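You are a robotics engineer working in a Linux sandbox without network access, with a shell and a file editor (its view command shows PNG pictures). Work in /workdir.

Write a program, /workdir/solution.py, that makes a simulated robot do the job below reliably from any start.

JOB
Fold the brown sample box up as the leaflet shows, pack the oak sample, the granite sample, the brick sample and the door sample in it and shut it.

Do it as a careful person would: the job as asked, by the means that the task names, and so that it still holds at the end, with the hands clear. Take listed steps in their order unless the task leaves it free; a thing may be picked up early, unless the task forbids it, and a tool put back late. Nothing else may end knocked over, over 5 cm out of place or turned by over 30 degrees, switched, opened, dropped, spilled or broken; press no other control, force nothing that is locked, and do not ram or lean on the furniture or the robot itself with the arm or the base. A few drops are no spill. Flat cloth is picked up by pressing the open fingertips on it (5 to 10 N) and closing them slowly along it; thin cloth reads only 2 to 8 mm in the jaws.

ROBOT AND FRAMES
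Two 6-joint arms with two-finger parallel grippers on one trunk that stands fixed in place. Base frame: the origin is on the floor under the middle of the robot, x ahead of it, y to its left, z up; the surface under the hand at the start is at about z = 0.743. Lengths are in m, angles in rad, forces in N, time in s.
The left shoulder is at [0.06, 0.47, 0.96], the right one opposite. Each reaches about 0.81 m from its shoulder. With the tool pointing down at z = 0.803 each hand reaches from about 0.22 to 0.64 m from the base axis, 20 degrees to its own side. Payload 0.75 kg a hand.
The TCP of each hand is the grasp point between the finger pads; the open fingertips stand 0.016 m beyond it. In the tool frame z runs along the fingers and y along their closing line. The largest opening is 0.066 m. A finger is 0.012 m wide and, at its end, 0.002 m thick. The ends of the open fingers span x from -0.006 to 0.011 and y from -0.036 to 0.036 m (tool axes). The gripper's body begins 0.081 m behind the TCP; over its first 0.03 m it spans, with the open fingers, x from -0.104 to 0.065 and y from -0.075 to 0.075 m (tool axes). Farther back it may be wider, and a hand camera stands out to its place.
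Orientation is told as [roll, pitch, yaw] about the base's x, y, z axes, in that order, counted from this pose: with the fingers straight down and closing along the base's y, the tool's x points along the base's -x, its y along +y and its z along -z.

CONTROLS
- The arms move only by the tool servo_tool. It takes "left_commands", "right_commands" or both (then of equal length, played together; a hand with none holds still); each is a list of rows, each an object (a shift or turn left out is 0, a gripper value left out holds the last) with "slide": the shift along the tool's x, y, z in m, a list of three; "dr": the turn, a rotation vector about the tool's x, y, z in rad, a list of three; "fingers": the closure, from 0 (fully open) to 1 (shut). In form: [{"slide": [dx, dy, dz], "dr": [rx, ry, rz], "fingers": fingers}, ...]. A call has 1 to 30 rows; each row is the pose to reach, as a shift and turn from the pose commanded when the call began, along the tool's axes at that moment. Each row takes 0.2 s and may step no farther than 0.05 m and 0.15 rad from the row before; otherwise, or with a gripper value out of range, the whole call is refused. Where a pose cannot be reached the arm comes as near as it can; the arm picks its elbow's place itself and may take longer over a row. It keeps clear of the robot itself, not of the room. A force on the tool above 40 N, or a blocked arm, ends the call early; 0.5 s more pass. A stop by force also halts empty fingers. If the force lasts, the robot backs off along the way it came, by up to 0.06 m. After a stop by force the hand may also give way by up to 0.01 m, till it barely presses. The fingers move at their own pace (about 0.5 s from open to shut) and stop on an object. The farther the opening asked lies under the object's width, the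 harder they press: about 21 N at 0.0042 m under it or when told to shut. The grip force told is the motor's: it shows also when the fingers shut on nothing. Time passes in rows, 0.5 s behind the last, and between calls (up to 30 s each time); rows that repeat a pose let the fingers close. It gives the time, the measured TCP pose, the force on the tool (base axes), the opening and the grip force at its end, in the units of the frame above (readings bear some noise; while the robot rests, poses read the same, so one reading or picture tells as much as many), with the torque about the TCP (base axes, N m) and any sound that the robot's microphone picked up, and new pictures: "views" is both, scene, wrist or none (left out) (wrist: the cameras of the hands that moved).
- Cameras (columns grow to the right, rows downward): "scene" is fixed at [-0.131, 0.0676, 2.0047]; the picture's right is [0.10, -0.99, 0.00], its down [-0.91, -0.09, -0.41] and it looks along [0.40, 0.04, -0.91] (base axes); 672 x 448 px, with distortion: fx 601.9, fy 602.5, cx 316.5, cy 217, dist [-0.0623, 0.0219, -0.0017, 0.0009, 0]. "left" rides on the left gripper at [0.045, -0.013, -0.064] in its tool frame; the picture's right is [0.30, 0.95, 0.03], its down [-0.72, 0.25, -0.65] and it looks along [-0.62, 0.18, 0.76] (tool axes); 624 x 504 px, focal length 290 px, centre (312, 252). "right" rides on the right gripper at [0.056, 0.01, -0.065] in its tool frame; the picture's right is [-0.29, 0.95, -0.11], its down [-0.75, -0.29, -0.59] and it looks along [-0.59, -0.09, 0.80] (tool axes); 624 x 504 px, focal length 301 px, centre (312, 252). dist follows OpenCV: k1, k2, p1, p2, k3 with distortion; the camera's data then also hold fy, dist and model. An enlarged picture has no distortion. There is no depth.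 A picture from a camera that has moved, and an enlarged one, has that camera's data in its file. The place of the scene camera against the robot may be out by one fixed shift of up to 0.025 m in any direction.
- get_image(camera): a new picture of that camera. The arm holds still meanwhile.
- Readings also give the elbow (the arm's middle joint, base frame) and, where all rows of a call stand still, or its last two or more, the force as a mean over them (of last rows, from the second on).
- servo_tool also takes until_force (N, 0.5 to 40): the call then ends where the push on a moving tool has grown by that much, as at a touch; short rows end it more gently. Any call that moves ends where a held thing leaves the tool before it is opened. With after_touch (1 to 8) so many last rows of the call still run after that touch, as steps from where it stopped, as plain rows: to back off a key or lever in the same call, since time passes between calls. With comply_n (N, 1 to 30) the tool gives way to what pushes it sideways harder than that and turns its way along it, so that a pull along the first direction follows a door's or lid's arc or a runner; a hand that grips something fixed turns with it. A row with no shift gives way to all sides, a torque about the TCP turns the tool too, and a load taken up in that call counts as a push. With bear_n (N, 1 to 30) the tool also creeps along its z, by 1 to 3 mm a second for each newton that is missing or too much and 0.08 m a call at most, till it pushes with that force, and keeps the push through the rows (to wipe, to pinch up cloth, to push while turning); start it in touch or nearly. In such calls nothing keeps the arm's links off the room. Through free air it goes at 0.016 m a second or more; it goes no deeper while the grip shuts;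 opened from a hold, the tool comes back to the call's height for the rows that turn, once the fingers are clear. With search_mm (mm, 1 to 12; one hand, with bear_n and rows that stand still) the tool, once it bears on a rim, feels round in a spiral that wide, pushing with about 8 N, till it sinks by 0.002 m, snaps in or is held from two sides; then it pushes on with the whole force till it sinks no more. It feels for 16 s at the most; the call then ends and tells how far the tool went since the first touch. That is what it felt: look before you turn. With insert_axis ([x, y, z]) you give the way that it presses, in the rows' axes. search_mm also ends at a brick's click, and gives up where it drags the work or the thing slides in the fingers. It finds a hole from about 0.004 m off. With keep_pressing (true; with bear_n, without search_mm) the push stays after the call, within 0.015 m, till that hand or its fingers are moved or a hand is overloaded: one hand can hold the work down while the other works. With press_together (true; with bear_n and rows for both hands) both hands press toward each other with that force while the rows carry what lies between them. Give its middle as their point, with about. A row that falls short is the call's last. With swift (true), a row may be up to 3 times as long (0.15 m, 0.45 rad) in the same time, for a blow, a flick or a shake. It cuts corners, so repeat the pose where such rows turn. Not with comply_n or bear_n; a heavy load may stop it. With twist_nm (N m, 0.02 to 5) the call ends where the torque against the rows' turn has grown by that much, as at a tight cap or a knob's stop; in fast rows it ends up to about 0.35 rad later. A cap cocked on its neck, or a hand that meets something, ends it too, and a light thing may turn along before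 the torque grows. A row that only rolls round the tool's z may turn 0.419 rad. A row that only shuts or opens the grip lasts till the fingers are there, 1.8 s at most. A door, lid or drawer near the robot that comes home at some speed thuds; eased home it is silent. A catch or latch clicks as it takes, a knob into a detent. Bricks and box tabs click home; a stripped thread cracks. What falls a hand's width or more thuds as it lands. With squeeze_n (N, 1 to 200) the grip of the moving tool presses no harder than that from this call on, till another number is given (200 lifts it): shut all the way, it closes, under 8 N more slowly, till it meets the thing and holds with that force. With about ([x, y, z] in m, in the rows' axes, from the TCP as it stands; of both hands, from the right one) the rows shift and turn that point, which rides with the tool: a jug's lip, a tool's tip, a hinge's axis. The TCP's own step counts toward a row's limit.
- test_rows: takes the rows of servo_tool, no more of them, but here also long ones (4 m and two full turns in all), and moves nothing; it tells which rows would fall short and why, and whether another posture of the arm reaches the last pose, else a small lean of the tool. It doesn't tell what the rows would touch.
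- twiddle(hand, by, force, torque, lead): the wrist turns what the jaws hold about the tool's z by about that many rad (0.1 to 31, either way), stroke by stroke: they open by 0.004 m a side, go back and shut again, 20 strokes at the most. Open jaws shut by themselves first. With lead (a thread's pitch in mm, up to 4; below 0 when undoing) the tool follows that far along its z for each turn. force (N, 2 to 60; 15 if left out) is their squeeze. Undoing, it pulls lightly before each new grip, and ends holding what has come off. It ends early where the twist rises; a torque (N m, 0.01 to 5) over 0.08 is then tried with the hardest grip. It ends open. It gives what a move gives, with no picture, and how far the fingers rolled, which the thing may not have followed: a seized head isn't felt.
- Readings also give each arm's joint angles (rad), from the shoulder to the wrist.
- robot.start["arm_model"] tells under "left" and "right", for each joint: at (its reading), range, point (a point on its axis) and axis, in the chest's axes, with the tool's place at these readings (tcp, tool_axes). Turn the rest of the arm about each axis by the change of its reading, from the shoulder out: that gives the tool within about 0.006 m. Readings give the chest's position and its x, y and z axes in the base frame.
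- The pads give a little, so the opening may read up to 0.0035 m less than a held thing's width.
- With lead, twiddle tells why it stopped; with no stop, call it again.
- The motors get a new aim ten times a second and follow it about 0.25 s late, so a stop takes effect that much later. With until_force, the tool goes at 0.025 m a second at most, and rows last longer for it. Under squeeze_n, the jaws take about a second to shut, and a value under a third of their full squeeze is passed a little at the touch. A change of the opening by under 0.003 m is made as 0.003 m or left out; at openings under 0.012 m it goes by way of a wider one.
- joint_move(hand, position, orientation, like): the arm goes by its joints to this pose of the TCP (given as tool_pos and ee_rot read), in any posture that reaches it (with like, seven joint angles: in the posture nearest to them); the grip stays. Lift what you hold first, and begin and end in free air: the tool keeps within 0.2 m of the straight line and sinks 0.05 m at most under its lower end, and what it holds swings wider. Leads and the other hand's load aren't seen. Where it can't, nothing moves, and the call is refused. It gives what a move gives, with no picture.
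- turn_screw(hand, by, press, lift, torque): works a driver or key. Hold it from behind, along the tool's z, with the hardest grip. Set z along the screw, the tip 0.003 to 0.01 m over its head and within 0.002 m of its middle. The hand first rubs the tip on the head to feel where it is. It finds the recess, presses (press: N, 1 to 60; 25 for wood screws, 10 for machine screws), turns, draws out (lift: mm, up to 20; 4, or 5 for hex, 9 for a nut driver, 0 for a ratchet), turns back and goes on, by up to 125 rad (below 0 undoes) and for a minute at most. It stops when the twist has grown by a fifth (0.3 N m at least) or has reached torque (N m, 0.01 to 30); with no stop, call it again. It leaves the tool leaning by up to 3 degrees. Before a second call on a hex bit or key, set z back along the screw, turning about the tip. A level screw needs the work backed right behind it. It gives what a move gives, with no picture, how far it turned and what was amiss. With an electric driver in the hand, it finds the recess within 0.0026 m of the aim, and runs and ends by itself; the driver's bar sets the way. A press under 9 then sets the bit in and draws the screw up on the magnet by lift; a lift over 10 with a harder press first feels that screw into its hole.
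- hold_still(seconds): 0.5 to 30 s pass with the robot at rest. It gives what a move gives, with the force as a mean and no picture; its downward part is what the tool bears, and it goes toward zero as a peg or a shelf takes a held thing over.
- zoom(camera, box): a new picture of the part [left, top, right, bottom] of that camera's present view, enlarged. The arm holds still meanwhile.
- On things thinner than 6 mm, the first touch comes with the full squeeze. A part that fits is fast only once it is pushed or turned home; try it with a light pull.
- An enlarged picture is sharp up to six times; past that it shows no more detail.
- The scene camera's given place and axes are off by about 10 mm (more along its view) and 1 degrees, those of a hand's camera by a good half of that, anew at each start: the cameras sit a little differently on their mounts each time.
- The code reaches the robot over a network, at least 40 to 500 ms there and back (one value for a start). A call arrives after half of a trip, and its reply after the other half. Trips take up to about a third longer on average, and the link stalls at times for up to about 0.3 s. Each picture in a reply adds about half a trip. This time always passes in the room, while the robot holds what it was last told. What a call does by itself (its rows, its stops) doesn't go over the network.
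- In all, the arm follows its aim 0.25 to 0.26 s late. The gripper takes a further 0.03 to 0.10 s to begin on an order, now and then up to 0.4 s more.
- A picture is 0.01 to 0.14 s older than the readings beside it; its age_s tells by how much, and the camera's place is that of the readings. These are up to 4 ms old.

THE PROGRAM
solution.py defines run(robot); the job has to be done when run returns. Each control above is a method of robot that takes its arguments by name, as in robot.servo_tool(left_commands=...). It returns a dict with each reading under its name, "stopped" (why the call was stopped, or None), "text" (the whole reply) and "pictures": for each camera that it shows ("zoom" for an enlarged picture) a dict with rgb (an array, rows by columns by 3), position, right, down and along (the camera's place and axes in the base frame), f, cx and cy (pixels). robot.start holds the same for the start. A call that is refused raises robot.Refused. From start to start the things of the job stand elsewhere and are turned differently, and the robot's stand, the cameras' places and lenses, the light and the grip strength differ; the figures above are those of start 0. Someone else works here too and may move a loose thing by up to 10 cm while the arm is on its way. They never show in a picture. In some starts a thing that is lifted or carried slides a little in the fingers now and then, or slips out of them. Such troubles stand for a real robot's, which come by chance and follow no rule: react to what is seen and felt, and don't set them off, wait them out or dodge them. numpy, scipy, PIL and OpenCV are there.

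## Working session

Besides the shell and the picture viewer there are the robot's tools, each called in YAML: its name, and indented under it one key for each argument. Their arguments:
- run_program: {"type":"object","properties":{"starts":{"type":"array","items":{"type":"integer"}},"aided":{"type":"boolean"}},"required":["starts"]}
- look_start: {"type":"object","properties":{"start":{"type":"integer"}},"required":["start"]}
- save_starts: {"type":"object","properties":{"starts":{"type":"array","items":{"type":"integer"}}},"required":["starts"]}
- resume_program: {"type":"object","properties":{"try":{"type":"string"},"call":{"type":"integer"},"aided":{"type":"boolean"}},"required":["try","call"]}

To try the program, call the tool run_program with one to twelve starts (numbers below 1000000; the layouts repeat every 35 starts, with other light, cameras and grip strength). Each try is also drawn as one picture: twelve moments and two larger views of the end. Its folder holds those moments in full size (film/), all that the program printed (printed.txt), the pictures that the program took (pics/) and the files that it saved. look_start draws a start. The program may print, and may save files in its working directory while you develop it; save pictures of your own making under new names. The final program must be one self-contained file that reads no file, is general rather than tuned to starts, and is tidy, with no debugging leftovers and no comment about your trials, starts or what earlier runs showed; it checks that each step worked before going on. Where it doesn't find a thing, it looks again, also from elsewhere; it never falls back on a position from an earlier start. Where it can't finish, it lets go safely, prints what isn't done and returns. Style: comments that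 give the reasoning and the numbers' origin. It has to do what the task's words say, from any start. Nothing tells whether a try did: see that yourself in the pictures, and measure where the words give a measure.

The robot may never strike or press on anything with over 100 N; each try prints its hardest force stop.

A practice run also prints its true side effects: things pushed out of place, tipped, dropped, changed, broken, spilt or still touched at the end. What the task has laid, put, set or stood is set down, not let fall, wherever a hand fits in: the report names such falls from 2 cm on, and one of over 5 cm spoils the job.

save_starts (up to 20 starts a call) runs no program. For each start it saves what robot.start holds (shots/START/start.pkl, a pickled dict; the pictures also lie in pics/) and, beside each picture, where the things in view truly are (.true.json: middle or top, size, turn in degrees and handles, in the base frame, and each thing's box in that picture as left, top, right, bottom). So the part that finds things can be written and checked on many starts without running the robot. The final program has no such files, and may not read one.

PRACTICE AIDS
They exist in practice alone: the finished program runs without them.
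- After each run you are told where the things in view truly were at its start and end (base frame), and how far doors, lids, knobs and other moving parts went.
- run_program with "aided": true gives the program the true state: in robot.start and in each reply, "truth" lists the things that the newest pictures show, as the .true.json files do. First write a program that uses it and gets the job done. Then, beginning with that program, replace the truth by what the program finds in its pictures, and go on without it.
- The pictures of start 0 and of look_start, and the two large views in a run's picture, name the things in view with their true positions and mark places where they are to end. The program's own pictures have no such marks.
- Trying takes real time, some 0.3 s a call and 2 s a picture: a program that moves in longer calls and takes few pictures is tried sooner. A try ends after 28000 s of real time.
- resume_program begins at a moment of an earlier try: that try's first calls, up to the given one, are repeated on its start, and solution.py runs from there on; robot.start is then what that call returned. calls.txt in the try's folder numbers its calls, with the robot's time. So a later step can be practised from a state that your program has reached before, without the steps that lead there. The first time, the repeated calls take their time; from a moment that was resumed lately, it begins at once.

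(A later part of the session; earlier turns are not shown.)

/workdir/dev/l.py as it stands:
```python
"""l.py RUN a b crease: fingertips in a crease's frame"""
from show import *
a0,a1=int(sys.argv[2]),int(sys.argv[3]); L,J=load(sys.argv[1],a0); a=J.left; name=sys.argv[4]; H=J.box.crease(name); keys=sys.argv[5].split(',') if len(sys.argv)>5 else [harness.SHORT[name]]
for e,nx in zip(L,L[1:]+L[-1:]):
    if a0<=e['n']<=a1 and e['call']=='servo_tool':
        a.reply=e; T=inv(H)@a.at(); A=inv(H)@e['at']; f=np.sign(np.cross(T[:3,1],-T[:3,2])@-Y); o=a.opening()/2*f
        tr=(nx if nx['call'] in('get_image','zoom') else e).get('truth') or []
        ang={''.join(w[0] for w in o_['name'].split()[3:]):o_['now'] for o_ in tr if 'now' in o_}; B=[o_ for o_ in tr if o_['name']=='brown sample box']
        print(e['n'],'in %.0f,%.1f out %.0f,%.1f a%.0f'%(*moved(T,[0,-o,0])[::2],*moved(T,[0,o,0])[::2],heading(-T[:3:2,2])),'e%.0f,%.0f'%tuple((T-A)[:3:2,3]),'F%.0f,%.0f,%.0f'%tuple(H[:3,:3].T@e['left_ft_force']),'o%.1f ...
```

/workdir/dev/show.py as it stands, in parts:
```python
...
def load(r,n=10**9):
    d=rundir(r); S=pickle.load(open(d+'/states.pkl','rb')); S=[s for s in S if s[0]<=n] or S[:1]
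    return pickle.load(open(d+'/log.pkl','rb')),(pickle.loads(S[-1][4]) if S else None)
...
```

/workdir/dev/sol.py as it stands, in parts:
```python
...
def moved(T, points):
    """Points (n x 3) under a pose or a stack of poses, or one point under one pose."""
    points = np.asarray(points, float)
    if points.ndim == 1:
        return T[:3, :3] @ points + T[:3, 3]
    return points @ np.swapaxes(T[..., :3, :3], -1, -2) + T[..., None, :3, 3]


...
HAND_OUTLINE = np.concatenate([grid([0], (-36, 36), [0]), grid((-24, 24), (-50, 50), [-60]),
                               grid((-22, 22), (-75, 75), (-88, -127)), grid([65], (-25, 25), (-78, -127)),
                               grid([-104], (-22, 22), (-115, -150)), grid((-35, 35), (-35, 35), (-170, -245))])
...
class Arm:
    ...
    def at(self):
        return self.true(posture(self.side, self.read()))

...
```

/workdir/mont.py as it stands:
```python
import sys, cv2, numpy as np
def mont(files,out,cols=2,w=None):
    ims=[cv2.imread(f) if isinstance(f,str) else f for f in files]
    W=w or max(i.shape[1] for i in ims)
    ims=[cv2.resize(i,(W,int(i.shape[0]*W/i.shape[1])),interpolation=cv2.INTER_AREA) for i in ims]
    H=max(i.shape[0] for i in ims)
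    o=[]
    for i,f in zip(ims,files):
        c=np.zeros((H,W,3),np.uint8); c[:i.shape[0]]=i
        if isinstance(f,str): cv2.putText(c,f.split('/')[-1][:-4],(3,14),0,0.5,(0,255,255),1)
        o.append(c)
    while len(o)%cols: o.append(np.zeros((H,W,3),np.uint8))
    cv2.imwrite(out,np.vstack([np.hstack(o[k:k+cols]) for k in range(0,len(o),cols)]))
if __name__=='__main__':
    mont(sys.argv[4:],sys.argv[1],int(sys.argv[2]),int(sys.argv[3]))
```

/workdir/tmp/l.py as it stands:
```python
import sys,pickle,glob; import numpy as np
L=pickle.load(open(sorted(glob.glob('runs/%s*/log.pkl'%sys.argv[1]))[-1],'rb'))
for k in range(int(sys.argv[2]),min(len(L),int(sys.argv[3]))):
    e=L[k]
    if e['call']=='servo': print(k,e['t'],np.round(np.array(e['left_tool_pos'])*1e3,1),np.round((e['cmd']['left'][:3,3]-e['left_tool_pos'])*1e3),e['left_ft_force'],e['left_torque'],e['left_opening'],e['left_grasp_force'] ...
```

View /workdir/runs/067_start11/film.png

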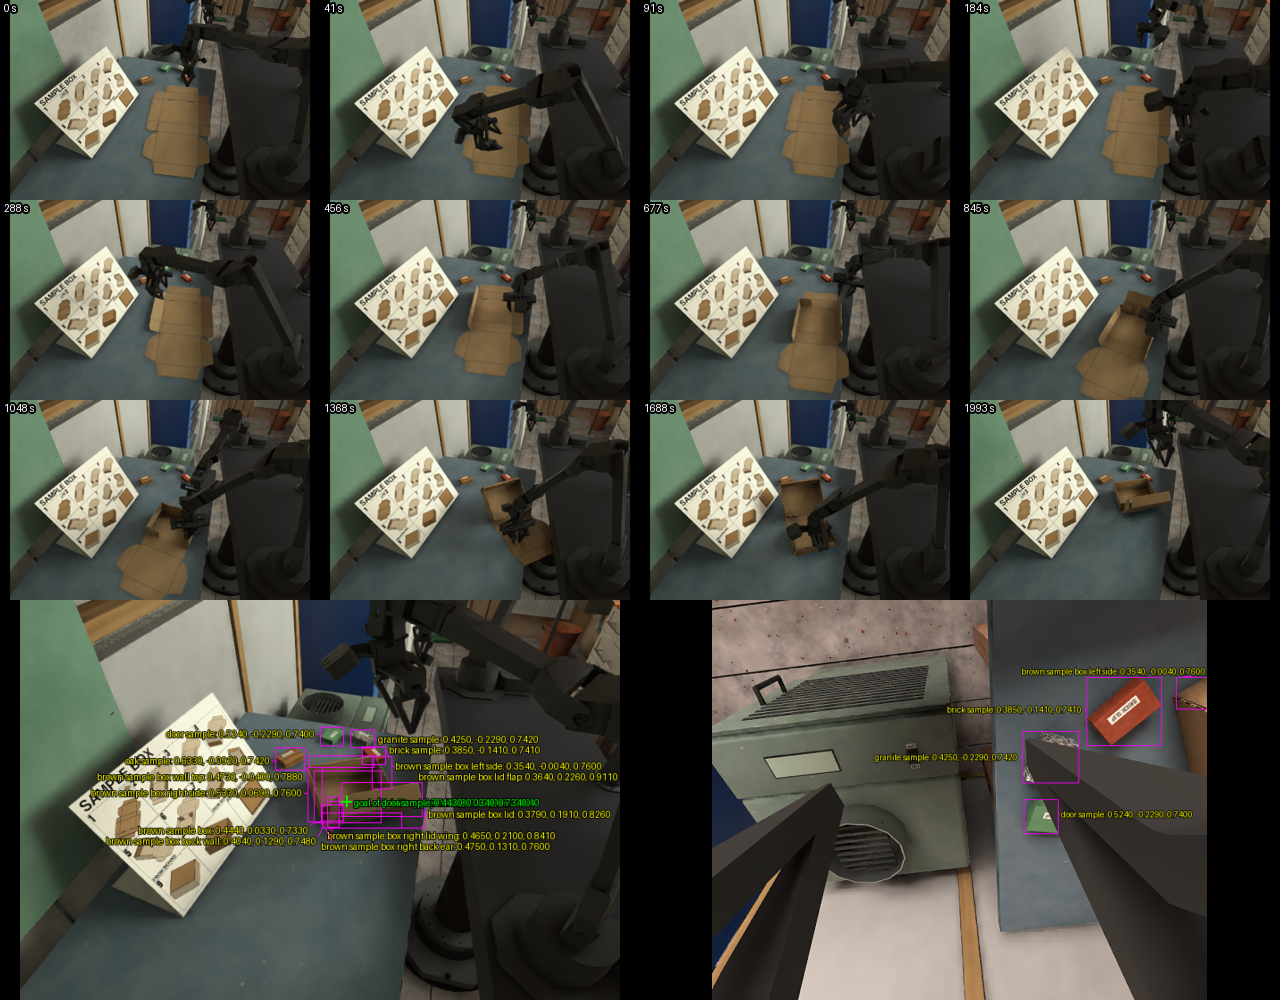

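```bash
cd /workdir && cat dev/show.py; ./py dev/l.py 067_start14 278 300 "front wall" fw,wt,iw; echo; ./py dev/l.py 067_start11 346 370 "front wall" fw,wt,iw; echo; ./py dev/l.py 067_start1 338 351 "front wall" fw,wt,iw
```

```text
import sys; sys.path[:0]=['/workdir/dev','/workdir']
from sol import *; import pickle, json, glob, time
from mont import mont
np.set_printoptions(precision=1,suppress=True,linewidth=220)
def draw(view,*things,ev=False):
    im=np.clip(view.rgb[...,::-1]*1.3,0,255).astype(np.uint8).copy()
    if ev: im=np.dstack([(127+127*view.evidence).astype(np.uint8)]*3)
    im[view.clear==0]=im[view.clear==0]//2+np.uint8([40,0,40])
    for t,col in zip(things,[(0,255,0),(0,0,255),(255,255,0),(0,255,255)]*9):
        for u in view.pixels(moved(t.pose,Outline(view,t,4).points(t))):
            if abs(u).max()<5000: cv2.circle(im,(int(round(u[0]*8)),int(round(u[1]*8))),10,col,-1,cv2.LINE_AA,3)
    return im
def shot(i):
    T={}
    for c in ('left','right','scene'):
        for o in json.load(open(f'/workdir/shots/{i}/pics/000_{c}.true.json'))['things']: T[o['name']]=o
    b=T['brown sample box']
    return pickle.load(open(f'/workdir/shots/{i}/start.pkl','rb')),Box(np.r_[np.array(b['centre'][:2])*1e3,b['yaw'],np.zeros(15)],b['foot_top_z'][0]*1e3),T
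def samples_of(T,z): return [Sample([*np.array(o['centre'][:2])*1e3,o['yaw'],*np.array(o['size'])*1e3],z) for n,o in T.items() if n.endswith('sample') and 'goal' not in n]
import harness
def rundir(r): return sorted(glob.glob('/workdir/runs/%s'%r) or glob.glob('/workdir/runs/%s*'%r))[0]
def load(r,n=10**9):
    d=rundir(r); S=pickle.load(open(d+'/states.pkl','rb')); S=[s for s in S if s[0]<=n] or S[:1]
    return pickle.load(open(d+'/log.pkl','rb')),(pickle.loads(S[-1][4]) if S else None)
def pics(r,L):
    """log number -> (camera, picture)"""
    d=rundir(r); J={}
    for f in sorted(glob.glob(d+'/pics/*.png')):
        if '/000_' not in f: J.setdefault(f.split('_')[-1][:-4],[]).append(f)
    out={}
    for c,fs in J.items():
        fs.sort(key=lambda f:int(f.split('/')[-1].split('_')[0])); es=[e for e in L if c in e['pictures']]
        for e,f in zip(es[::-1],fs[::-1]) if len(fs)>=len(es) else zip(es,fs): out[e['n']]=(c,e['pictures'][c],f)
    return out
def view_at(L,J,PP,n):
    c,p,f=PP[n]; p=dict(p,rgb=cv2.imread(f)[...,::-1]); a=getattr(J,c); a.reply=[e for e in L if e['n']<=n and 'left_opening' in e][-1]; return hand_view(a,p)
279 in 66,120.9 out 114,76.4 a48 e1,1 F1,1,1 o66.0 g0 49 1 0 B-85,7,-1 t0
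281 in 79,107.1 out 101,86.9 a48 e1,-0 F-2,-3,1 o29.9 g0 49 1 0 B-85,7,-1 t0
282 in 40,66.1 out 62,45.9 a48 e0,-0 F4,5,-2 o29.9 g0 49 1 0 B-85,7,-1 t0
283 in 50,56.1 out 52,54.9 a48 e-0,-1 F1,2,-0 o1.9 g28 47 0 0 B-85,7,-1 t0
284 in 16,74.4 out 18,74.5 a94 e-2,-1 F1,6,-1 o1.9 g28 76 8 9 B-82,7,-1 t0
285 in -8,67.5 out -6,69.0 a143 e1,1 F-0,-7,12 o1.9 g28 88 42 13 B-80,8,-1 t0
286 in -30,41.9 out -11,64.0 a141 e10,3 F3,-2,11 o28.7 g7 94 43 8 B-85,9,-1 t0
287 in -62,39.8 out -15,61.0 a114 e13,4 F4,6,14 o51.7 g5 94 60 6 B-86,8,-1 t0
288 in -69,67.4 out -15,60.1 a82 e12,6 F0,-6,30 o54.2 g0 94 65 4 B-86,8,-1 t0
289 in -61,69.0 out -15,59.7 a79 e2,9 F-0,-6,32 o46.6 g28 93 71 -0 B-86,8,-1 t0
290 in -52,53.6 out -31,60.0 a108 e-2,2 F-4,0,10 o21.3 g2 84 79 13 B-85,7,-1 t0
291 in -46,50.3 out 7,71.0 a111 e4,0 F0,5,1 o56.8 g0 64 66 5 B-85,7,-1 t0
292 in -45,39.4 out 21,44.0 a94 e3,-3 F-1,-3,1 o66.0 g0 52 44 2 B-101,8,-1 t0
293 in -42,32.7 out 3,32.5 a90 e4,-6 F1,1,1 o45.1 g1 52 44 1 B-118,7,-1 t0
294 in -39,28.1 out -5,28.0 a90 e3,-4 F-0,-0,2 o34.2 g0 53 44 1 B-125,8,-1 t0
295 in -32,17.3 out -9,20.5 a98 e2,7 F-0,-5,18 o23.0 g8 55 44 -0 B-128,9,-1 t0
296 in -29,20.7 out -12,21.0 a91 e-5,8 F-4,-10,20 o16.5 g24 56 35 -2 B-128,10,-1 t0
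297 in -29,20.8 out -12,20.7 a90 e-6,8 F-4,-7,20 o16.2 g24 56 34 -2 B-128,10,-1 t0
298 in -35,82.5 out 9,82.4 a90 e2,-1 F-0,-0,-4 o44.0 g0 42 44 2 B-128,9,-1 t0
299 in -57,206.2 out 7,191.0 a77 e-0,-0 F0,1,-2 o66.0 g0 42 44 2 B-128,9,-1 t0

347 in 65,120.0 out 115,76.6 a49 e3,-1 F2,2,1 o65.8 g0 50 0 0 B-76,4,-0 t0
349 in 78,107.7 out 101,87.9 a49 e3,-1 F2,1,2 o29.9 g0 50 0 0 B-76,4,-0 t0
350 in 39,66.0 out 61,46.3 a49 e-0,-1 F6,6,-2 o29.9 g0 50 0 0 B-76,4,-0 t0
351 in 49,56.7 out 50,55.6 a49 e-0,-1 F4,5,1 o1.7 g33 48 0 0 B-76,4,-0 t0
352 in 15,73.9 out 17,74.0 a95 e-2,-2 F1,6,-1 o1.7 g33 78 8 8 B-70,7,-0 t0
353 in -8,67.7 out -7,69.0 a143 e1,1 F-1,-1,12 o1.7 g33 91 37 14 B-68,7,-0 t0
354 in -30,40.9 out -12,62.7 a140 e9,2 F3,-1,12 o28.4 g6 93 57 9 B-71,8,-0 t0
355 in -67,39.7 out -18,61.3 a114 e9,4 F5,1,13 o53.9 g5 93 65 8 B-76,7,-0 t0
356 in -71,67.2 out -19,60.3 a82 e10,6 F1,-5,28 o52.2 g0 92 69 8 B-77,7,-0 t0
357 in -44,63.9 out -22,59.4 a78 e7,6 F-2,-8,32 o22.3 g0 92 73 8 B-80,6,-0 t0
358 in -41,59.5 out -24,65.1 a108 e6,8 F1,2,13 o18.6 g0 92 71 17 B-80,6,-0 t0
359 in -49,57.5 out 4,78.1 a111 e1,8 F-0,2,6 o56.8 g0 91 72 21 B-88,9,-0 t0
360 in -50,52.6 out 16,57.4 a94 e-2,10 F-5,-7,23 o66.1 g0 91 65 36 B-89,9,-0 t0
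361 in -48,35.4 out -2,35.1 a90 e-2,-3 F1,4,1 o45.2 g0 89 86 38 B-84,7,-0 t0
362 in -42,30.8 out -9,30.6 a90 e-0,-2 F0,-0,6 o33.1 g2 90 96 39 B-87,7,-0 t0
363 in -33,15.1 out -8,18.7 a98 e2,5 F-1,-3,17 o25.2 g21 90 94 65 B-86,7,-0 t0
364 in -21,14.8 out -13,15.0 a91 e-1,2 F-2,-3,11 o8.1 g32 90 72 108 B-90,8,-0 t0
365 in -21,14.8 out -13,14.8 a90 e-2,2 F-1,-2,12 o8.1 g32 90 72 108 B-90,8,-0 t0
366 in -21,13.9 out -12,14.7 a96 e-2,2 F1,5,5 o8.7 g33 90 78 102 B-90,8,-0 t0
367 in -21,13.1 out -11,14.4 a98 e-2,7 F-3,-3,28 o9.3 g33 90 80 100 B-90,8,-0 t0
368 in -21,12.8 out -11,14.3 a99 e-1,9 F-2,-6,27 o9.9 g33 90 80 100 B-90,8,-0 t0
369 in -19,13.4 out -11,13.8 a92 e-1,3 F-2,-4,1 o8.4 g32 90 80 100 B-90,9,-0 t0
370 in -19,13.6 out -11,13.6 a90 e-1,1 F-1,-4,2 o8.4 g32 90 80 100 B-89,8,-0 t0

339 in 68,118.7 out 116,73.8 a47 e2,-0 F-1,-0,1 o65.8 g0 49 1 1 B-86,2,-3 t0
341 in 81,105.4 out 103,85.0 a47 e2,-1 F-3,-3,1 o29.8 g0 49 1 1 B-86,2,-3 t0
342 in 41,64.6 out 63,44.2 a47 e0,-1 F5,6,-4 o29.8 g0 49 1 1 B-86,2,-3 t0
343 in 51,55.2 out 52,54.0 a47 e-0,-1 F6,7,-0 o1.8 g33 46 0 0 B-86,2,-3 t0
344 in 16,74.8 out 18,75.0 a94 e-2,-1 F2,5,-2 o1.8 g33 78 8 8 B-81,4,-2 t0
345 in -6,67.9 out -5,69.3 a143 e2,1 F-2,-6,14 o1.8 g33 89 39 14 B-79,4,-3 t0
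346 in -29,41.7 out -11,63.5 a141 e10,2 F3,-4,13 o28.3 g7 94 54 9 B-81,4,-3 t0
347 in -63,41.5 out -14,63.6 a114 e13,6 F3,1,15 o53.9 g5 94 61 7 B-83,4,-3 t0
348 in -66,70.0 out -15,63.2 a82 e14,9 F2,-6,29 o52.4 g0 93 67 7 B-84,2,-3 t0
349 in -60,72.8 out -17,64.0 a78 e2,13 F1,-1,5 o43.3 g0 91 71 5 B-87,4,-3 t0
350 in -64,109.0 out 0,95.1 a78 e-1,-4 F2,5,-3 o65.7 g0 58 42 2 B-106,-1,-3 t0
351 in -63,131.4 out 1,117.8 a78 e-0,-5 F-0,1,-2 o65.7 g0 53 40 2 B-107,-2,-3 t0
```

```bash
cd /workdir && ./py dev/l.py 067_start11 710 729 "back wall" bw,l,lf; echo; ./py dev/l.py 067_start11 551 569 "near wing" | tail -12; echo; ./py dev/l.py 067_start11 626 650 tuck | tail -7; sed -n '227,240p' runs/067_start7/calls.txt | cut -c1-150
```

```text
711 in 129,177.9 out 193,160.7 a75 e-0,1 F0,-0,2 o66.1 g0 35 -1 60 B-87,-1,-0 t0
713 in 129,177.9 out 193,160.7 a75 e-0,1 F0,-1,2 o66.1 g0 35 -1 60 B-87,-1,-0 t0
714 in 111,105.1 out 175,88.2 a75 e1,1 F-0,-1,2 o66.1 g0 35 -1 60 B-87,-1,-0 t0
715 in 26,156.7 out 90,170.5 a102 e0,-0 F4,3,-1 o66.1 g0 56 1 60 B-110,-0,1 t1
716 in -54,154.3 out 2,190.3 a123 e2,-1 F5,3,-0 o66.1 g0 64 3 60 B-173,-2,-0 t0
717 in -118,136.1 out -64,174.0 a125 e0,-1 F7,4,-0 o66.1 g0 55 2 61 B-270,-2,-0 t0
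718 in -161,126.0 out -99,150.4 a112 e0,-1 F-6,-5,-1 o66.1 g0 46 1 62 B-332,-3,-0 t0
719 in -183,126.6 out -116,125.5 a89 e1,-2 F-5,-4,-1 o66.1 g0 43 0 61 B-357,-9,-0 t0
720 in -164,117.8 out -104,115.6 a88 e0,-2 F-5,-4,-1 o60.0 g0 42 0 61 B-357,-10,-0 t0
721 in -151,101.0 out -104,111.7 a103 e1,-2 F6,3,0 o48.1 g0 40 -0 61 B-357,-9,-0 t0
722 in -146,92.3 out -108,110.9 a116 e-3,0 F5,2,3 o42.6 g11 32 43 64 B-346,-7,31 t23
723 in -154,92.7 out -120,116.6 a125 e-8,26 F10,7,28 o41.5 g13 32 60 76 B-336,-5,43 t32
724 in -156,72.1 out -115,91.8 a116 e-0,7 F-2,-3,8 o45.2 g8 33 42 76 B-364,-6,44 t33
725 in -167,55.7 out -116,66.8 a102 e3,-4 F-6,-4,-2 o52.2 g0 33 26 63 B-389,-5,40 t30
726 in -175,38.6 out -117,49.7 a101 e5,-7 F4,2,3 o58.3 g1 33 22 68 B-396,-4,44 t33
727 in -175,36.0 out -117,47.2 a101 e5,-8 F6,4,2 o58.3 g0 33 20 71 B-397,-4,44 t33
728 in -181,102.2 out -123,112.2 a100 e-1,-2 F-1,0,-2 o58.3 g0 33 20 61 B-408,-4,16 t11
729 in -51,214.9 out 15,218.2 a93 e-1,-1 F-3,-2,0 o66.1 g0 34 20 50 B-273,8,-0 t0

558 in -8,2.1 out 54,0.1 a88 e2,0 F2,-4,25 o62.1 g0 0 B-90,221,47 t35
559 in -7,2.1 out 48,0.6 a88 e1,1 F1,-3,27 o55.1 g12 0 B-90,221,47 t35
560 in -7,2.1 out 48,2.1 a90 e2,1 F4,-7,32 o55.1 g12 2 B-90,221,47 t35
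561 in -8,1.7 out 47,3.6 a92 e2,0 F4,-7,38 o54.8 g16 5 B-90,221,47 t35
562 in -7,2.2 out 47,5.6 a94 e2,1 F2,-7,24 o54.8 g16 6 B-90,221,47 t35
563 in -8,2.1 out 47,7.2 a95 e2,1 F3,-7,27 o54.8 g16 9 B-90,221,47 t35
564 in -8,2.2 out 47,9.0 a97 e2,1 F2,-6,25 o54.8 g16 11 B-90,221,47 t35
565 in -7,2.1 out 46,10.4 a99 e2,1 F3,-8,26 o54.5 g15 13 B-90,221,47 t35
566 in -8,2.2 out 46,12.2 a101 e2,1 F3,-7,25 o54.5 g15 15 B-90,221,47 t35
567 in -7,2.3 out 36,14.7 a106 e-2,-1 F-1,-5,23 o44.7 g0 3 B-90,221,47 t35
568 in -6,3.0 out 53,21.2 a107 e7,3 F-2,2,-1 o61.8 g0 3 B-89,221,47 t35
569 in -20,37.9 out 43,57.1 a107 e0,-3 F1,-1,-3 o66.1 g0 3 B-90,221,47 t35

644 in -8,1.4 out 43,15.0 a105 e2,-0 F7,6,30 o52.5 g13 21 B-282,2,47 t35
645 in -8,2.1 out 40,20.5 a111 e2,0 F7,5,28 o51.9 g14 28 B-282,2,47 t35
646 in -3,1.7 out 39,23.1 a117 e5,-1 F7,4,28 o47.0 g11 32 B-282,2,47 t35
647 in -3,1.7 out 36,26.6 a122 e6,-2 F8,6,30 o46.4 g10 38 B-282,2,47 t35
648 in -1,2.6 out 33,29.7 a129 e7,-2 F9,3,26 o43.2 g9 42 B-283,1,47 t35
649 in -0,3.6 out 44,41.0 a130 e13,4 F1,0,1 o58.0 g0 17 B-283,1,47 t35
650 in -31,27.9 out 20,70.4 a130 e-1,-4 F-1,0,-2 o66.1 g0 17 B-283,1,47 t35
227 582.3 s servo_tool
228 582.4 s get_image
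229 583.8 s servo_tool
230 590.3 s servo_tool
231 591.5 s servo_tool
232 593.3 s servo_tool
233 594.0 s servo_tool
234 594.8 s servo_tool
235 595.6 s servo_tool
236 597.1 s servo_tool
237 598.5 s servo_tool
238 601.0 s servo_tool
239 603.2 s servo_tool
240 605.6 s servo_tool
```

```bash
cd /workdir && for r in 1 7 11 14; do grep -n "pry_up\|look\|SETB" runs/067_start$r/log.txt | head -12 | cut -d: -f2 | awk '{printf "%s %s %s %s| ", $1,$3,$4,$9}'; echo; done
```

```text
69 pry_up far | 79 look 428 n165| 105 look 422 rs=9/7| 105 pry_up far | 132 look 413 rs=17/20| 142 look 459 n162| 159 look 456 rs=81/82| 159 pry_up near | 172 look 515 rs=84/82| 201 look 523 ls=17/17| 214 look 501 n305| 234 look 500 ls=82/82| 
69 pry_up far | 98 look 431 rs=3/3| 98 pry_up far | 133 look 425 rs=18/20| 147 look 422 rs=81/82| 147 pry_up near | 155 look 422 n182| 184 look 429 rs=83/82| 192 look 429 n196| 205 look 429 ls=82/83| 226 look 433 rfe=85/83| 238 SETBACK in 10| 
67 pry_up far | 98 look 399 rs=8/7| 98 pry_up far | 128 look 393 rs=22/20| 145 look 393 rs=83/83| 145 pry_up near | 158 look 440 n413| 179 SETBACK in 1| 186 look 440 ls=4/4| 186 pry_up near | 208 SETBACK in 2| 216 look 443 ls=19/19| 
70 pry_up far | 93 SETBACK in 2| 100 look 429 rs=14/12| 107 SETBACK in not| 112 look 421 rs=19/17| 127 look 420 rs=81/82| 127 pry_up near | 140 look 469 rs=84/82| 174 look 469 ls=24/24| 189 look 471 ls=82/82| 200 look 456 n234| 223 look 464 rfe=100/83| 
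```

```bash
cd /workdir && ./py dev/l.py 067_start7 73 94 "far side" | cut -d B -f1; echo; ./py dev/l.py 067_start7 103 126 "far side" | cut -d B -f1; echo;  ./py dev/l.py 067_start11 72 90 "far side" | cut -d B -f1; echo; ./py dev/l.py 067_start11 164 178 "near side" | cut -d B -f1
```

```text
73 in -7,7.7 out 58,3.4 a86 e-2,-1 F-1,1,2 o65.9 g0 0 
74 in -7,7.6 out 59,3.3 a86 e-1,-1 F-3,2,1 o65.9 g0 0 
75 in -7,7.5 out 59,3.3 a86 e-1,-1 F0,0,1 o65.9 g0 0 
76 in -6,7.7 out 59,3.5 a86 e-0,-1 F1,-1,0 o65.9 g0 0 
77 in -6,2.6 out 59,-1.6 a86 e-1,1 F-5,2,9 o65.1 g0 0 
78 in -6,2.3 out 59,-1.9 a86 e-0,1 F-6,3,23 o65.1 g0 0 
79 in -6,1.0 out 59,-2.1 a87 e-1,-1 F2,-1,25 o65.1 g0 0 
80 in -6,1.1 out 59,-0.6 a89 e-1,-1 F8,-3,25 o65.5 g0 0 
81 in -6,1.0 out 54,-0.7 a88 e-1,-1 F3,-1,27 o60.8 g16 0 
82 in -6,1.3 out 54,1.8 a90 e-0,-0 F6,-4,18 o60.8 g15 2 
83 in -6,1.2 out 54,3.6 a92 e-0,-0 F8,-3,25 o60.5 g15 4 
84 in -6,1.1 out 54,5.2 a94 e-0,-1 F5,-4,25 o60.5 g15 6 
85 in -6,1.2 out 54,7.1 a96 e0,-0 F5,-4,26 o60.5 g14 8 
86 in -6,1.3 out 54,9.4 a98 e0,-0 F6,-4,25 o60.5 g14 10 
87 in -6,1.4 out 53,10.9 a99 e0,-0 F5,-4,24 o60.5 g15 12 
88 in -6,1.3 out 53,12.6 a101 e0,-0 F5,-4,27 o60.1 g14 14 
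89 in -6,1.4 out 51,18.2 a106 e1,-0 F8,-5,24 o59.7 g12 20 
90 in -6,1.6 out 42,20.0 a111 e-3,-2 F1,-5,26 o51.1 g0 3 
91 in -10,2.0 out 51,26.3 a112 e-0,1 F1,-1,4 o65.9 g0 3 
92 in -10,32.2 out 49,61.0 a116 e-1,4 F4,-2,-2 o65.9 g0 3 
93 in -14,70.7 out 45,99.4 a116 e-5,3 F1,0,-4 o65.9 g0 3 

103 in -5,7.9 out 60,3.9 a87 e1,-1 F1,-1,1 o65.9 g0 3 
104 in -6,2.6 out 59,-1.6 a86 e-1,1 F-3,1,9 o65.5 g0 3 
105 in -6,1.9 out 59,-1.9 a87 e-0,1 F-2,-0,23 o65.1 g0 3 
106 in -6,1.0 out 59,-1.9 a87 e-0,-1 F5,-2,23 o65.1 g0 3 
107 in -6,1.0 out 60,-1.7 a88 e0,-1 F6,-1,28 o65.9 g0 3 
108 in -6,0.9 out 55,-1.6 a88 e-0,-1 F3,-1,29 o60.8 g16 4 
109 in -6,1.2 out 55,0.2 a89 e0,-0 F7,-3,17 o60.5 g15 5 
110 in -6,1.1 out 55,2.3 a91 e0,-0 F9,-5,26 o60.5 g15 7 
111 in -5,0.9 out 55,4.0 a93 e1,-1 F4,-4,27 o60.5 g15 10 
112 in -6,1.2 out 55,6.0 a95 e0,-0 F5,-4,26 o60.5 g15 11 
113 in -5,1.5 out 54,8.0 a96 e1,-0 F7,-4,24 o60.1 g14 13 
114 in -6,1.1 out 54,9.5 a98 e0,-0 F4,-5,26 o60.1 g14 15 
115 in -6,1.5 out 54,11.6 a100 e1,-0 F4,-4,25 o60.1 g14 17 
116 in -6,1.5 out 52,17.3 a105 e1,-0 F7,-6,23 o59.7 g16 24 
117 in -5,2.0 out 48,22.2 a111 e1,-0 F6,-5,22 o56.6 g9 28 
118 in -5,1.9 out 45,26.6 a116 e1,-1 F6,-7,24 o55.4 g7 34 
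119 in -5,1.7 out 42,31.2 a122 e1,-1 F-1,-2,28 o55.4 g5 40 
120 in -4,2.4 out 38,35.1 a127 e2,-2 F8,-3,19 o53.8 g9 45 
121 in -4,2.2 out 35,37.6 a132 e3,-3 F0,1,33 o53.0 g6 49 
123 in -1,3.2 out 41,33.8 a126 e-1,6 F-0,0,2 o52.6 g0 24 
124 in -1,1.6 out 48,21.4 a112 e4,-7 F-8,4,15 o52.6 g0 16 
125 in -4,2.0 out 56,27.0 a113 e6,-4 F0,-1,4 o65.1 g0 19 
126 in -8,26.6 out 46,64.5 a125 e-1,-3 F3,-1,-3 o65.5 g0 20 

72 in -6,4.2 out 60,0.1 a86 e-0,-4 F2,-1,-0 o66.1 g0 0 
73 in -7,3.6 out 59,-0.8 a86 e-1,-5 F8,-5,-2 o66.1 g0 0 
74 in -9,4.0 out 57,-0.7 a86 e-3,-5 F9,-5,-2 o66.1 g0 0 
75 in -9,5.0 out 57,0.1 a86 e-3,-4 F-1,-0,-3 o66.1 g0 0 
76 in -4,11.0 out 62,6.9 a87 e2,3 F9,-5,-2 o66.1 g0 0 
77 in -6,7.6 out 60,3.7 a87 e0,-1 F8,-5,-3 o66.1 g0 0 
78 in -8,3.3 out 57,-1.0 a86 e-2,2 F-7,4,8 o65.8 g0 0 
79 in -7,2.6 out 58,-1.7 a86 e-2,1 F-5,4,23 o65.0 g0 0 
80 in -7,1.4 out 58,-1.9 a87 e-2,-0 F2,-1,25 o65.0 g0 0 
81 in -8,1.2 out 58,-1.0 a88 e-2,-1 F8,-5,26 o65.8 g0 0 
82 in -8,1.4 out 54,-0.4 a88 e-1,-0 F6,-4,25 o62.1 g12 0 
83 in -8,1.6 out 54,1.8 a90 e-2,-0 F7,-6,19 o62.1 g12 3 
84 in -8,1.4 out 54,3.6 a92 e-2,-0 F7,-6,26 o61.8 g16 5 
85 in -8,1.3 out 54,5.1 a94 e-2,-0 F6,-5,27 o61.8 g16 6 
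86 in -8,1.6 out 54,7.5 a96 e-2,-0 F6,-7,25 o61.8 g16 9 
87 in -8,1.7 out 53,9.0 a97 e-1,-0 F3,-4,28 o61.5 g15 10 
88 in -8,1.9 out 53,11.1 a99 e-1,-0 F6,-5,24 o61.5 g15 12 
89 in -8,1.7 out 53,12.7 a100 e-1,-0 F4,-6,26 o61.5 g14 14 
90 in -8,2.3 out 51,18.8 a106 e-1,0 F8,-7,23 o60.9 g13 20 

164 in -5,7.2 out 60,2.9 a86 e0,-1 F-1,0,1 o65.8 g0 0 
165 in -5,3.9 out 61,-0.2 a86 e1,2 F3,-2,15 o65.8 g0 0 
166 in -4,3.7 out 61,-0.4 a86 e1,2 F-0,1,21 o65.5 g0 0 
167 in -4,2.5 out 61,-0.3 a88 e2,1 F-1,-1,24 o65.3 g0 0 
168 in -4,2.5 out 62,0.4 a88 e2,1 F2,-2,27 o66.1 g1 0 
169 in -3,2.6 out 56,0.8 a88 e2,1 F1,-2,28 o58.6 g12 0 
170 in -3,2.3 out 56,2.8 a90 e3,1 F6,-7,35 o58.3 g15 2 
171 in -3,2.4 out 55,4.3 a92 e3,1 F6,-8,32 o58.3 g16 4 
172 in -3,2.3 out 55,6.3 a94 e3,1 F7,-6,29 o58.3 g16 6 
173 in -3,2.5 out 55,8.4 a96 e3,1 F4,-4,25 o58.0 g15 8 
174 in -3,2.5 out 55,10.2 a98 e3,1 F4,-4,26 o58.0 g16 10 
175 in -3,2.8 out 54,12.3 a99 e3,1 F4,-6,25 o58.0 g15 12 
176 in -3,2.8 out 54,14.0 a101 e3,1 F5,-5,27 o57.7 g14 14 
177 in -3,2.7 out 52,19.0 a107 e4,1 F7,-5,28 o57.4 g13 20 
178 in -2,2.5 out 46,21.8 a112 e2,-0 F4,-5,26 o51.9 g0 4 
```

```bash
cd /workdir && cat > tmp/a.py <<'E'
from show import *
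for run,a0,a1 in (('067_start7',226,239),('067_start7',205,222),('067_start1',275,297),('067_start11',278,294),('067_start11',386,402),('067_start11',407,423)):
    L,J=load(run,a0); B=inv(J.box.pose); print(run,a0)
    for e in L:
        if a0+7<=e['n']<=a1 and e['call']=='servo_tool':
            J.left.reply=J.right.reply=e; A,C=B@J.left.at(),B@J.right.at()
            if C[2,3]>70: continue
            d=norm(moved(A,HAND_OUTLINE)[:,None]-moved(C,HAND_OUTLINE),axis=-1); i,j=np.unravel_index(d.argmin(),d.shape)
            if run=='067_start7' and a0==226 or e['st']['left'][4]>9: print(e['n'],A[:3,3].round(),'x',A[:2,0],'R',C[:3,3].round(),C[:3,2],'d%.0f'%d.min(),HAND_OUTLINE[i],HAND_OUTLINE[j],np.round(e['left_ft_force']),np.round(e['right_ft_force']))
L,J=load('067_start7',226); print([e['text'][:900] for e in L if e['n']==238])
E
./py tmp/a.py
```

```text
067_start7 226
233 [-106. -111.   70.] x [-0.  1.] R [ -55. -178.    9.] [ 0.2  0.6 -0.7] d26 [-104.   22. -115.] [-104.   22. -150.] [ 1. -1.  3.] [-5. -9. 17.]
234 [-106. -111.   70.] x [-0.  1.] R [ -55. -178.    9.] [ 0.2  0.6 -0.7] d26 [-104.   22. -115.] [-104.   22. -150.] [ 2. -1.  2.] [-3. -3. 13.]
235 [-106. -111.   70.] x [-0.  1.] R [ -55. -178.    9.] [ 0.2  0.6 -0.7] d26 [-104.   22. -115.] [-104.   22. -150.] [ 1. -1.  2.] [-3. -2. 13.]
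236 [-102. -111.   40.] x [0. 1.] R [ -55. -178.    9.] [ 0.2  0.6 -0.7] d28 [-104.   22. -150.] [-104.   22. -150.] [-0. -0.  2.] [-3. -2. 14.]
237 [-101. -111.   40.] x [0. 1.] R [ -55. -178.    9.] [ 0.2  0.6 -0.7] d28 [-104.   22. -150.] [-104.   22. -150.] [ 1. -1.  7.] [-2. -1. 13.]
238 [-104. -123.   42.] x [-0.3  0.9] R [ -39. -188.    8.] [ 0.2  0.6 -0.7] d17 [-104.   22. -150.] [-104.   22. -150.] [ 1. -1. -1.] [1. 2. 1.]
239 [-112. -122.   79.] x [-0.3  0.9] R [ -41. -187.    8.] [ 0.2  0.6 -0.7] d19 [-104.   22. -115.] [-104.   22. -150.] [ 1. -1. -3.] [0. 0. 0.]
067_start7 205
217 [ 84. -48.  42.] x [-0.6  0.8] R [ -55. -177.    9.] [ 0.2  0.6 -0.7] d118 [-22. -75. -88.] [-104.  -22. -115.] [-3.  2.  0.] [-0.  1. 13.]
219 [ 71. -77.  44.] x [-1. -0.] R [ -55. -177.    9.] [ 0.2  0.6 -0.7] d103 [  65.  -25. -127.] [-104.  -22. -115.] [-5.  4.  1.] [ 1. -0. 13.]
067_start1 275
294 [-88. -57.  44.] x [-0.6 -0.8] R [ -34. -186.    6.] [ 0.   0.7 -0.7] d70 [  22.  -75. -127.] [-104.   22. -115.] [ 0. -4.  2.] [ 1. -1. 11.]
296 [-75. -89.  46.] x [-1.  0.] R [ -34. -186.    6.] [ 0.   0.7 -0.7] d38 [ -22.  -75. -127.] [-104.   22. -115.] [-3. -2.  2.] [ 2. -2. 12.]
067_start11 278
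290 [-81. -52.  44.] x [-0.6 -0.8] R [  56. -178.    4.] [ 0.2  0.5 -0.9] d81 [ 22. -75. -88.] [-22.  75. -88.] [ 4. -5. -1.] [-3. -3. 12.]
292 [-68. -78.  46.] x [-1.  0.] R [  56. -178.    4.] [ 0.2  0.5 -0.9] d54 [-104.  -22. -115.] [-104.   22. -115.] [-1.  3.  2.] [-3. -1. 11.]
067_start11 386
398 [78. 53. 40.] x [-0.5 -0.9] R [-54. -72.  61.] [-0.   0.7 -0.7] d105 [ 65. -25. -78.] [-24. -50. -60.] [-7.  3.  5.] [-2. -3. 15.]
400 [64. 78. 40.] x [-1. -0.] R [-54. -72.  61.] [-0.   0.7 -0.7] d108 [ 22. -75. -88.] [-24. -50. -60.] [ 2. -0.  2.] [-0. -4. 13.]
067_start11 407
418 [-80.  56.  40.] x [-0.5  0.8] R [-56. -73.  58.] [-0.   0.7 -0.7] d43 [-104.  -22. -150.] [-104.  -22. -115.] [ 6.  2. -0.] [-1. -0. 14.]
420 [-68.  80.  40.] x [-1.  0.] R [-56. -73.  58.] [-0.   0.7 -0.7] d96 [ -22.  -75. -127.] [-104.  -22. -115.] [-4.  3.  0.] [-1. -2. 13.]
["t: 601.0\nleft_tool_pos: [0.3442, 0.1798, 0.7961]\nleft_ee_rot: [0.152, -0.066, -1.122]\nleft_ft_force: [0.8, -1.2, -1.4]\nleft_torque: [0.0, 0.08, 0.03]\nleft_opening: 0.002\nleft_grasp_force: 31.8\nleft_joint angles: [0.859, 0.422, 0.0, 1.955, -0.208, 0.674, -0.101]\nleft_elbow: [0.1759, 0.3361, 1.209]\nright_tool_pos: [0.421, 0.1139, 0.761]\nright_ee_rot: [0.161, -0.756, 1.108]\nright_ft_force: [1.4, 1.6, 0.7]\nright_torque: [-0.04, -0.03, 0.09]\nright_opening: 0.0199\nright_grasp_force: 0.0\nright_joint angles: [0.937, 1.084, 0.0, 0.984, 0.695, 0.44, -0.775]\nright_elbow: [0.233, -0.234, 1.0479]\nleft joints allow a turn about the tool's z of: [2.967, -3.142]\nchest position: [0.0001, 0.0002, 0.96]\nchest axes: [[1.0, 0.0, 0.0], [0.0, 1.0, 0.0], [0.0, 0.0, 1.0]]\nstops so far: 1\nstopped in row 10 (left hand): the arm was blocked; the commanded pose is now the measured one"]
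```

View /workdir/runs/067_start11/film/08_1048s.png

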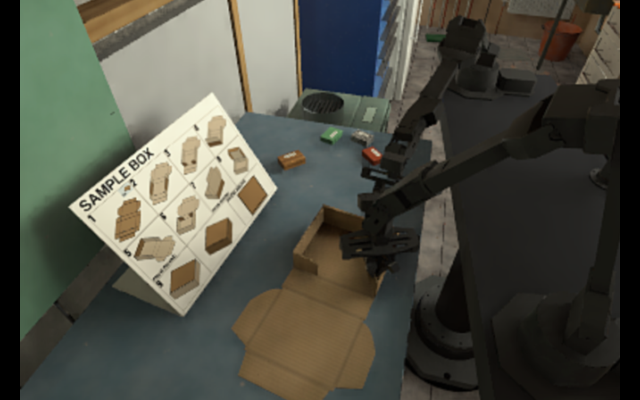

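```bash
cd /workdir && cat dev/m.py dev/me.py && ./py dev/m.py 067_start11:265 067_start14:223
```

```text
"""m.py RUN n [n...]: redo a measurement offline and draw it"""
from show import *
def meas(r):
    L,J=load(r); PP=pics(r,L); out=[]
    for m in pickle.load(open(rundir(r)+'/meas.pkl','rb')):
        def views(m=m):
            V=[]
            for lens,eye,clear in m['views']:
                v=View(dict(lens,rgb=cv2.imread(PP[lens['id'][0]][2])[...,::-1]),eye); v.clear=np.unpackbits(clear)[:504*624].reshape(504,624).astype(np.float32); v.seek_card(J.left.card_colour); V.append(v)
            return V
        m['V']=views; m['true']=Box(np.r_[m['out'][:3],[m['ang'].get(harness.SHORT[n],0) for n in CREASES]],m['box'][1]); out.append(m)
    return out
if __name__=='__main__':
    ims=[]
    for a in sys.argv[1:]:
        r,n=a.split(':'); m=[m for m in meas(r) if m['n']==int(n)][0]; V=m['V']()
        f=measure(V,Box(*m['box']),*m['args']); print(f.thing.values,f.points,f.share,'\n',m['true'].values)
        for v in V[:2]: ims+=[draw(v,f.thing)]
        ims+=[draw(V[1],f.thing,ev=True)]
    cv2.imwrite('/workdir/tmp/m.png',np.vstack([np.hstack(ims[k:k+3]) for k in range(0,len(ims),3)]))
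"""me.py RUN...: redo all measurements offline"""
from m import *
from multiprocessing import Pool
def one(r):
    o=[r]; prev=None
    for m in meas(r):
        if prev is not None and abs(prev['true'].values[3:]-m['true'].values[3:]).max()<1: continue
        prev=m; t=time.time(); f=measure(m['V'](),Box(*m['box']),*m['args']); T=m['truth']['brown sample box']
        d=f.thing.values[:3]-[*np.array(T['centre'][:2])*1e3,T['yaw']]
        o.append('%d %.2f d%.0f,%.0f,%.0f '%(m['n'],f.share,*d)+' '.join('%s%s=%.0f/%.0f'%(harness.SHORT[n],'*'*(n in m['args'][0]),f.thing[n],m['true'][n]) for n in CREASES if abs(f.thing[n]-max(m['true'][n],0))>2.5))
    return ' | '.join(o)+' %.1fs'%(time.time()-t)
if __name__=='__main__':
    cv2.setNumThreads(1)
    for o in Pool(2).imap(one,sys.argv[1:]): print(o)
[370.5 199.9  -0.6   0.    0.    0.    0.    0.   -0.   -0.   83.5  98.   -0.   -0.   80.5  -0.   -0.    0. ] 305 0.9472049689440993 
 [370.5 199.9  -0.6   0.   -0.   -0.    0.   -0.    0.    0.   82.9  82.9  -1.    0.4  81.6  -1.1  -1.1   0. ]
[463.6 272.9 -27.4   0.    0.    0.    0.    0.    0.   -0.   84.1 100.   -0.   -0.   81.1  -0.   -0.    0. ] 247 0.96484375 
 [463.6 272.9 -27.4   0.   -0.4  -0.    0.3   0.1   0.    0.   82.3  82.6  -1.1   0.5  81.9  -1.1  -1.2   0.1]
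```

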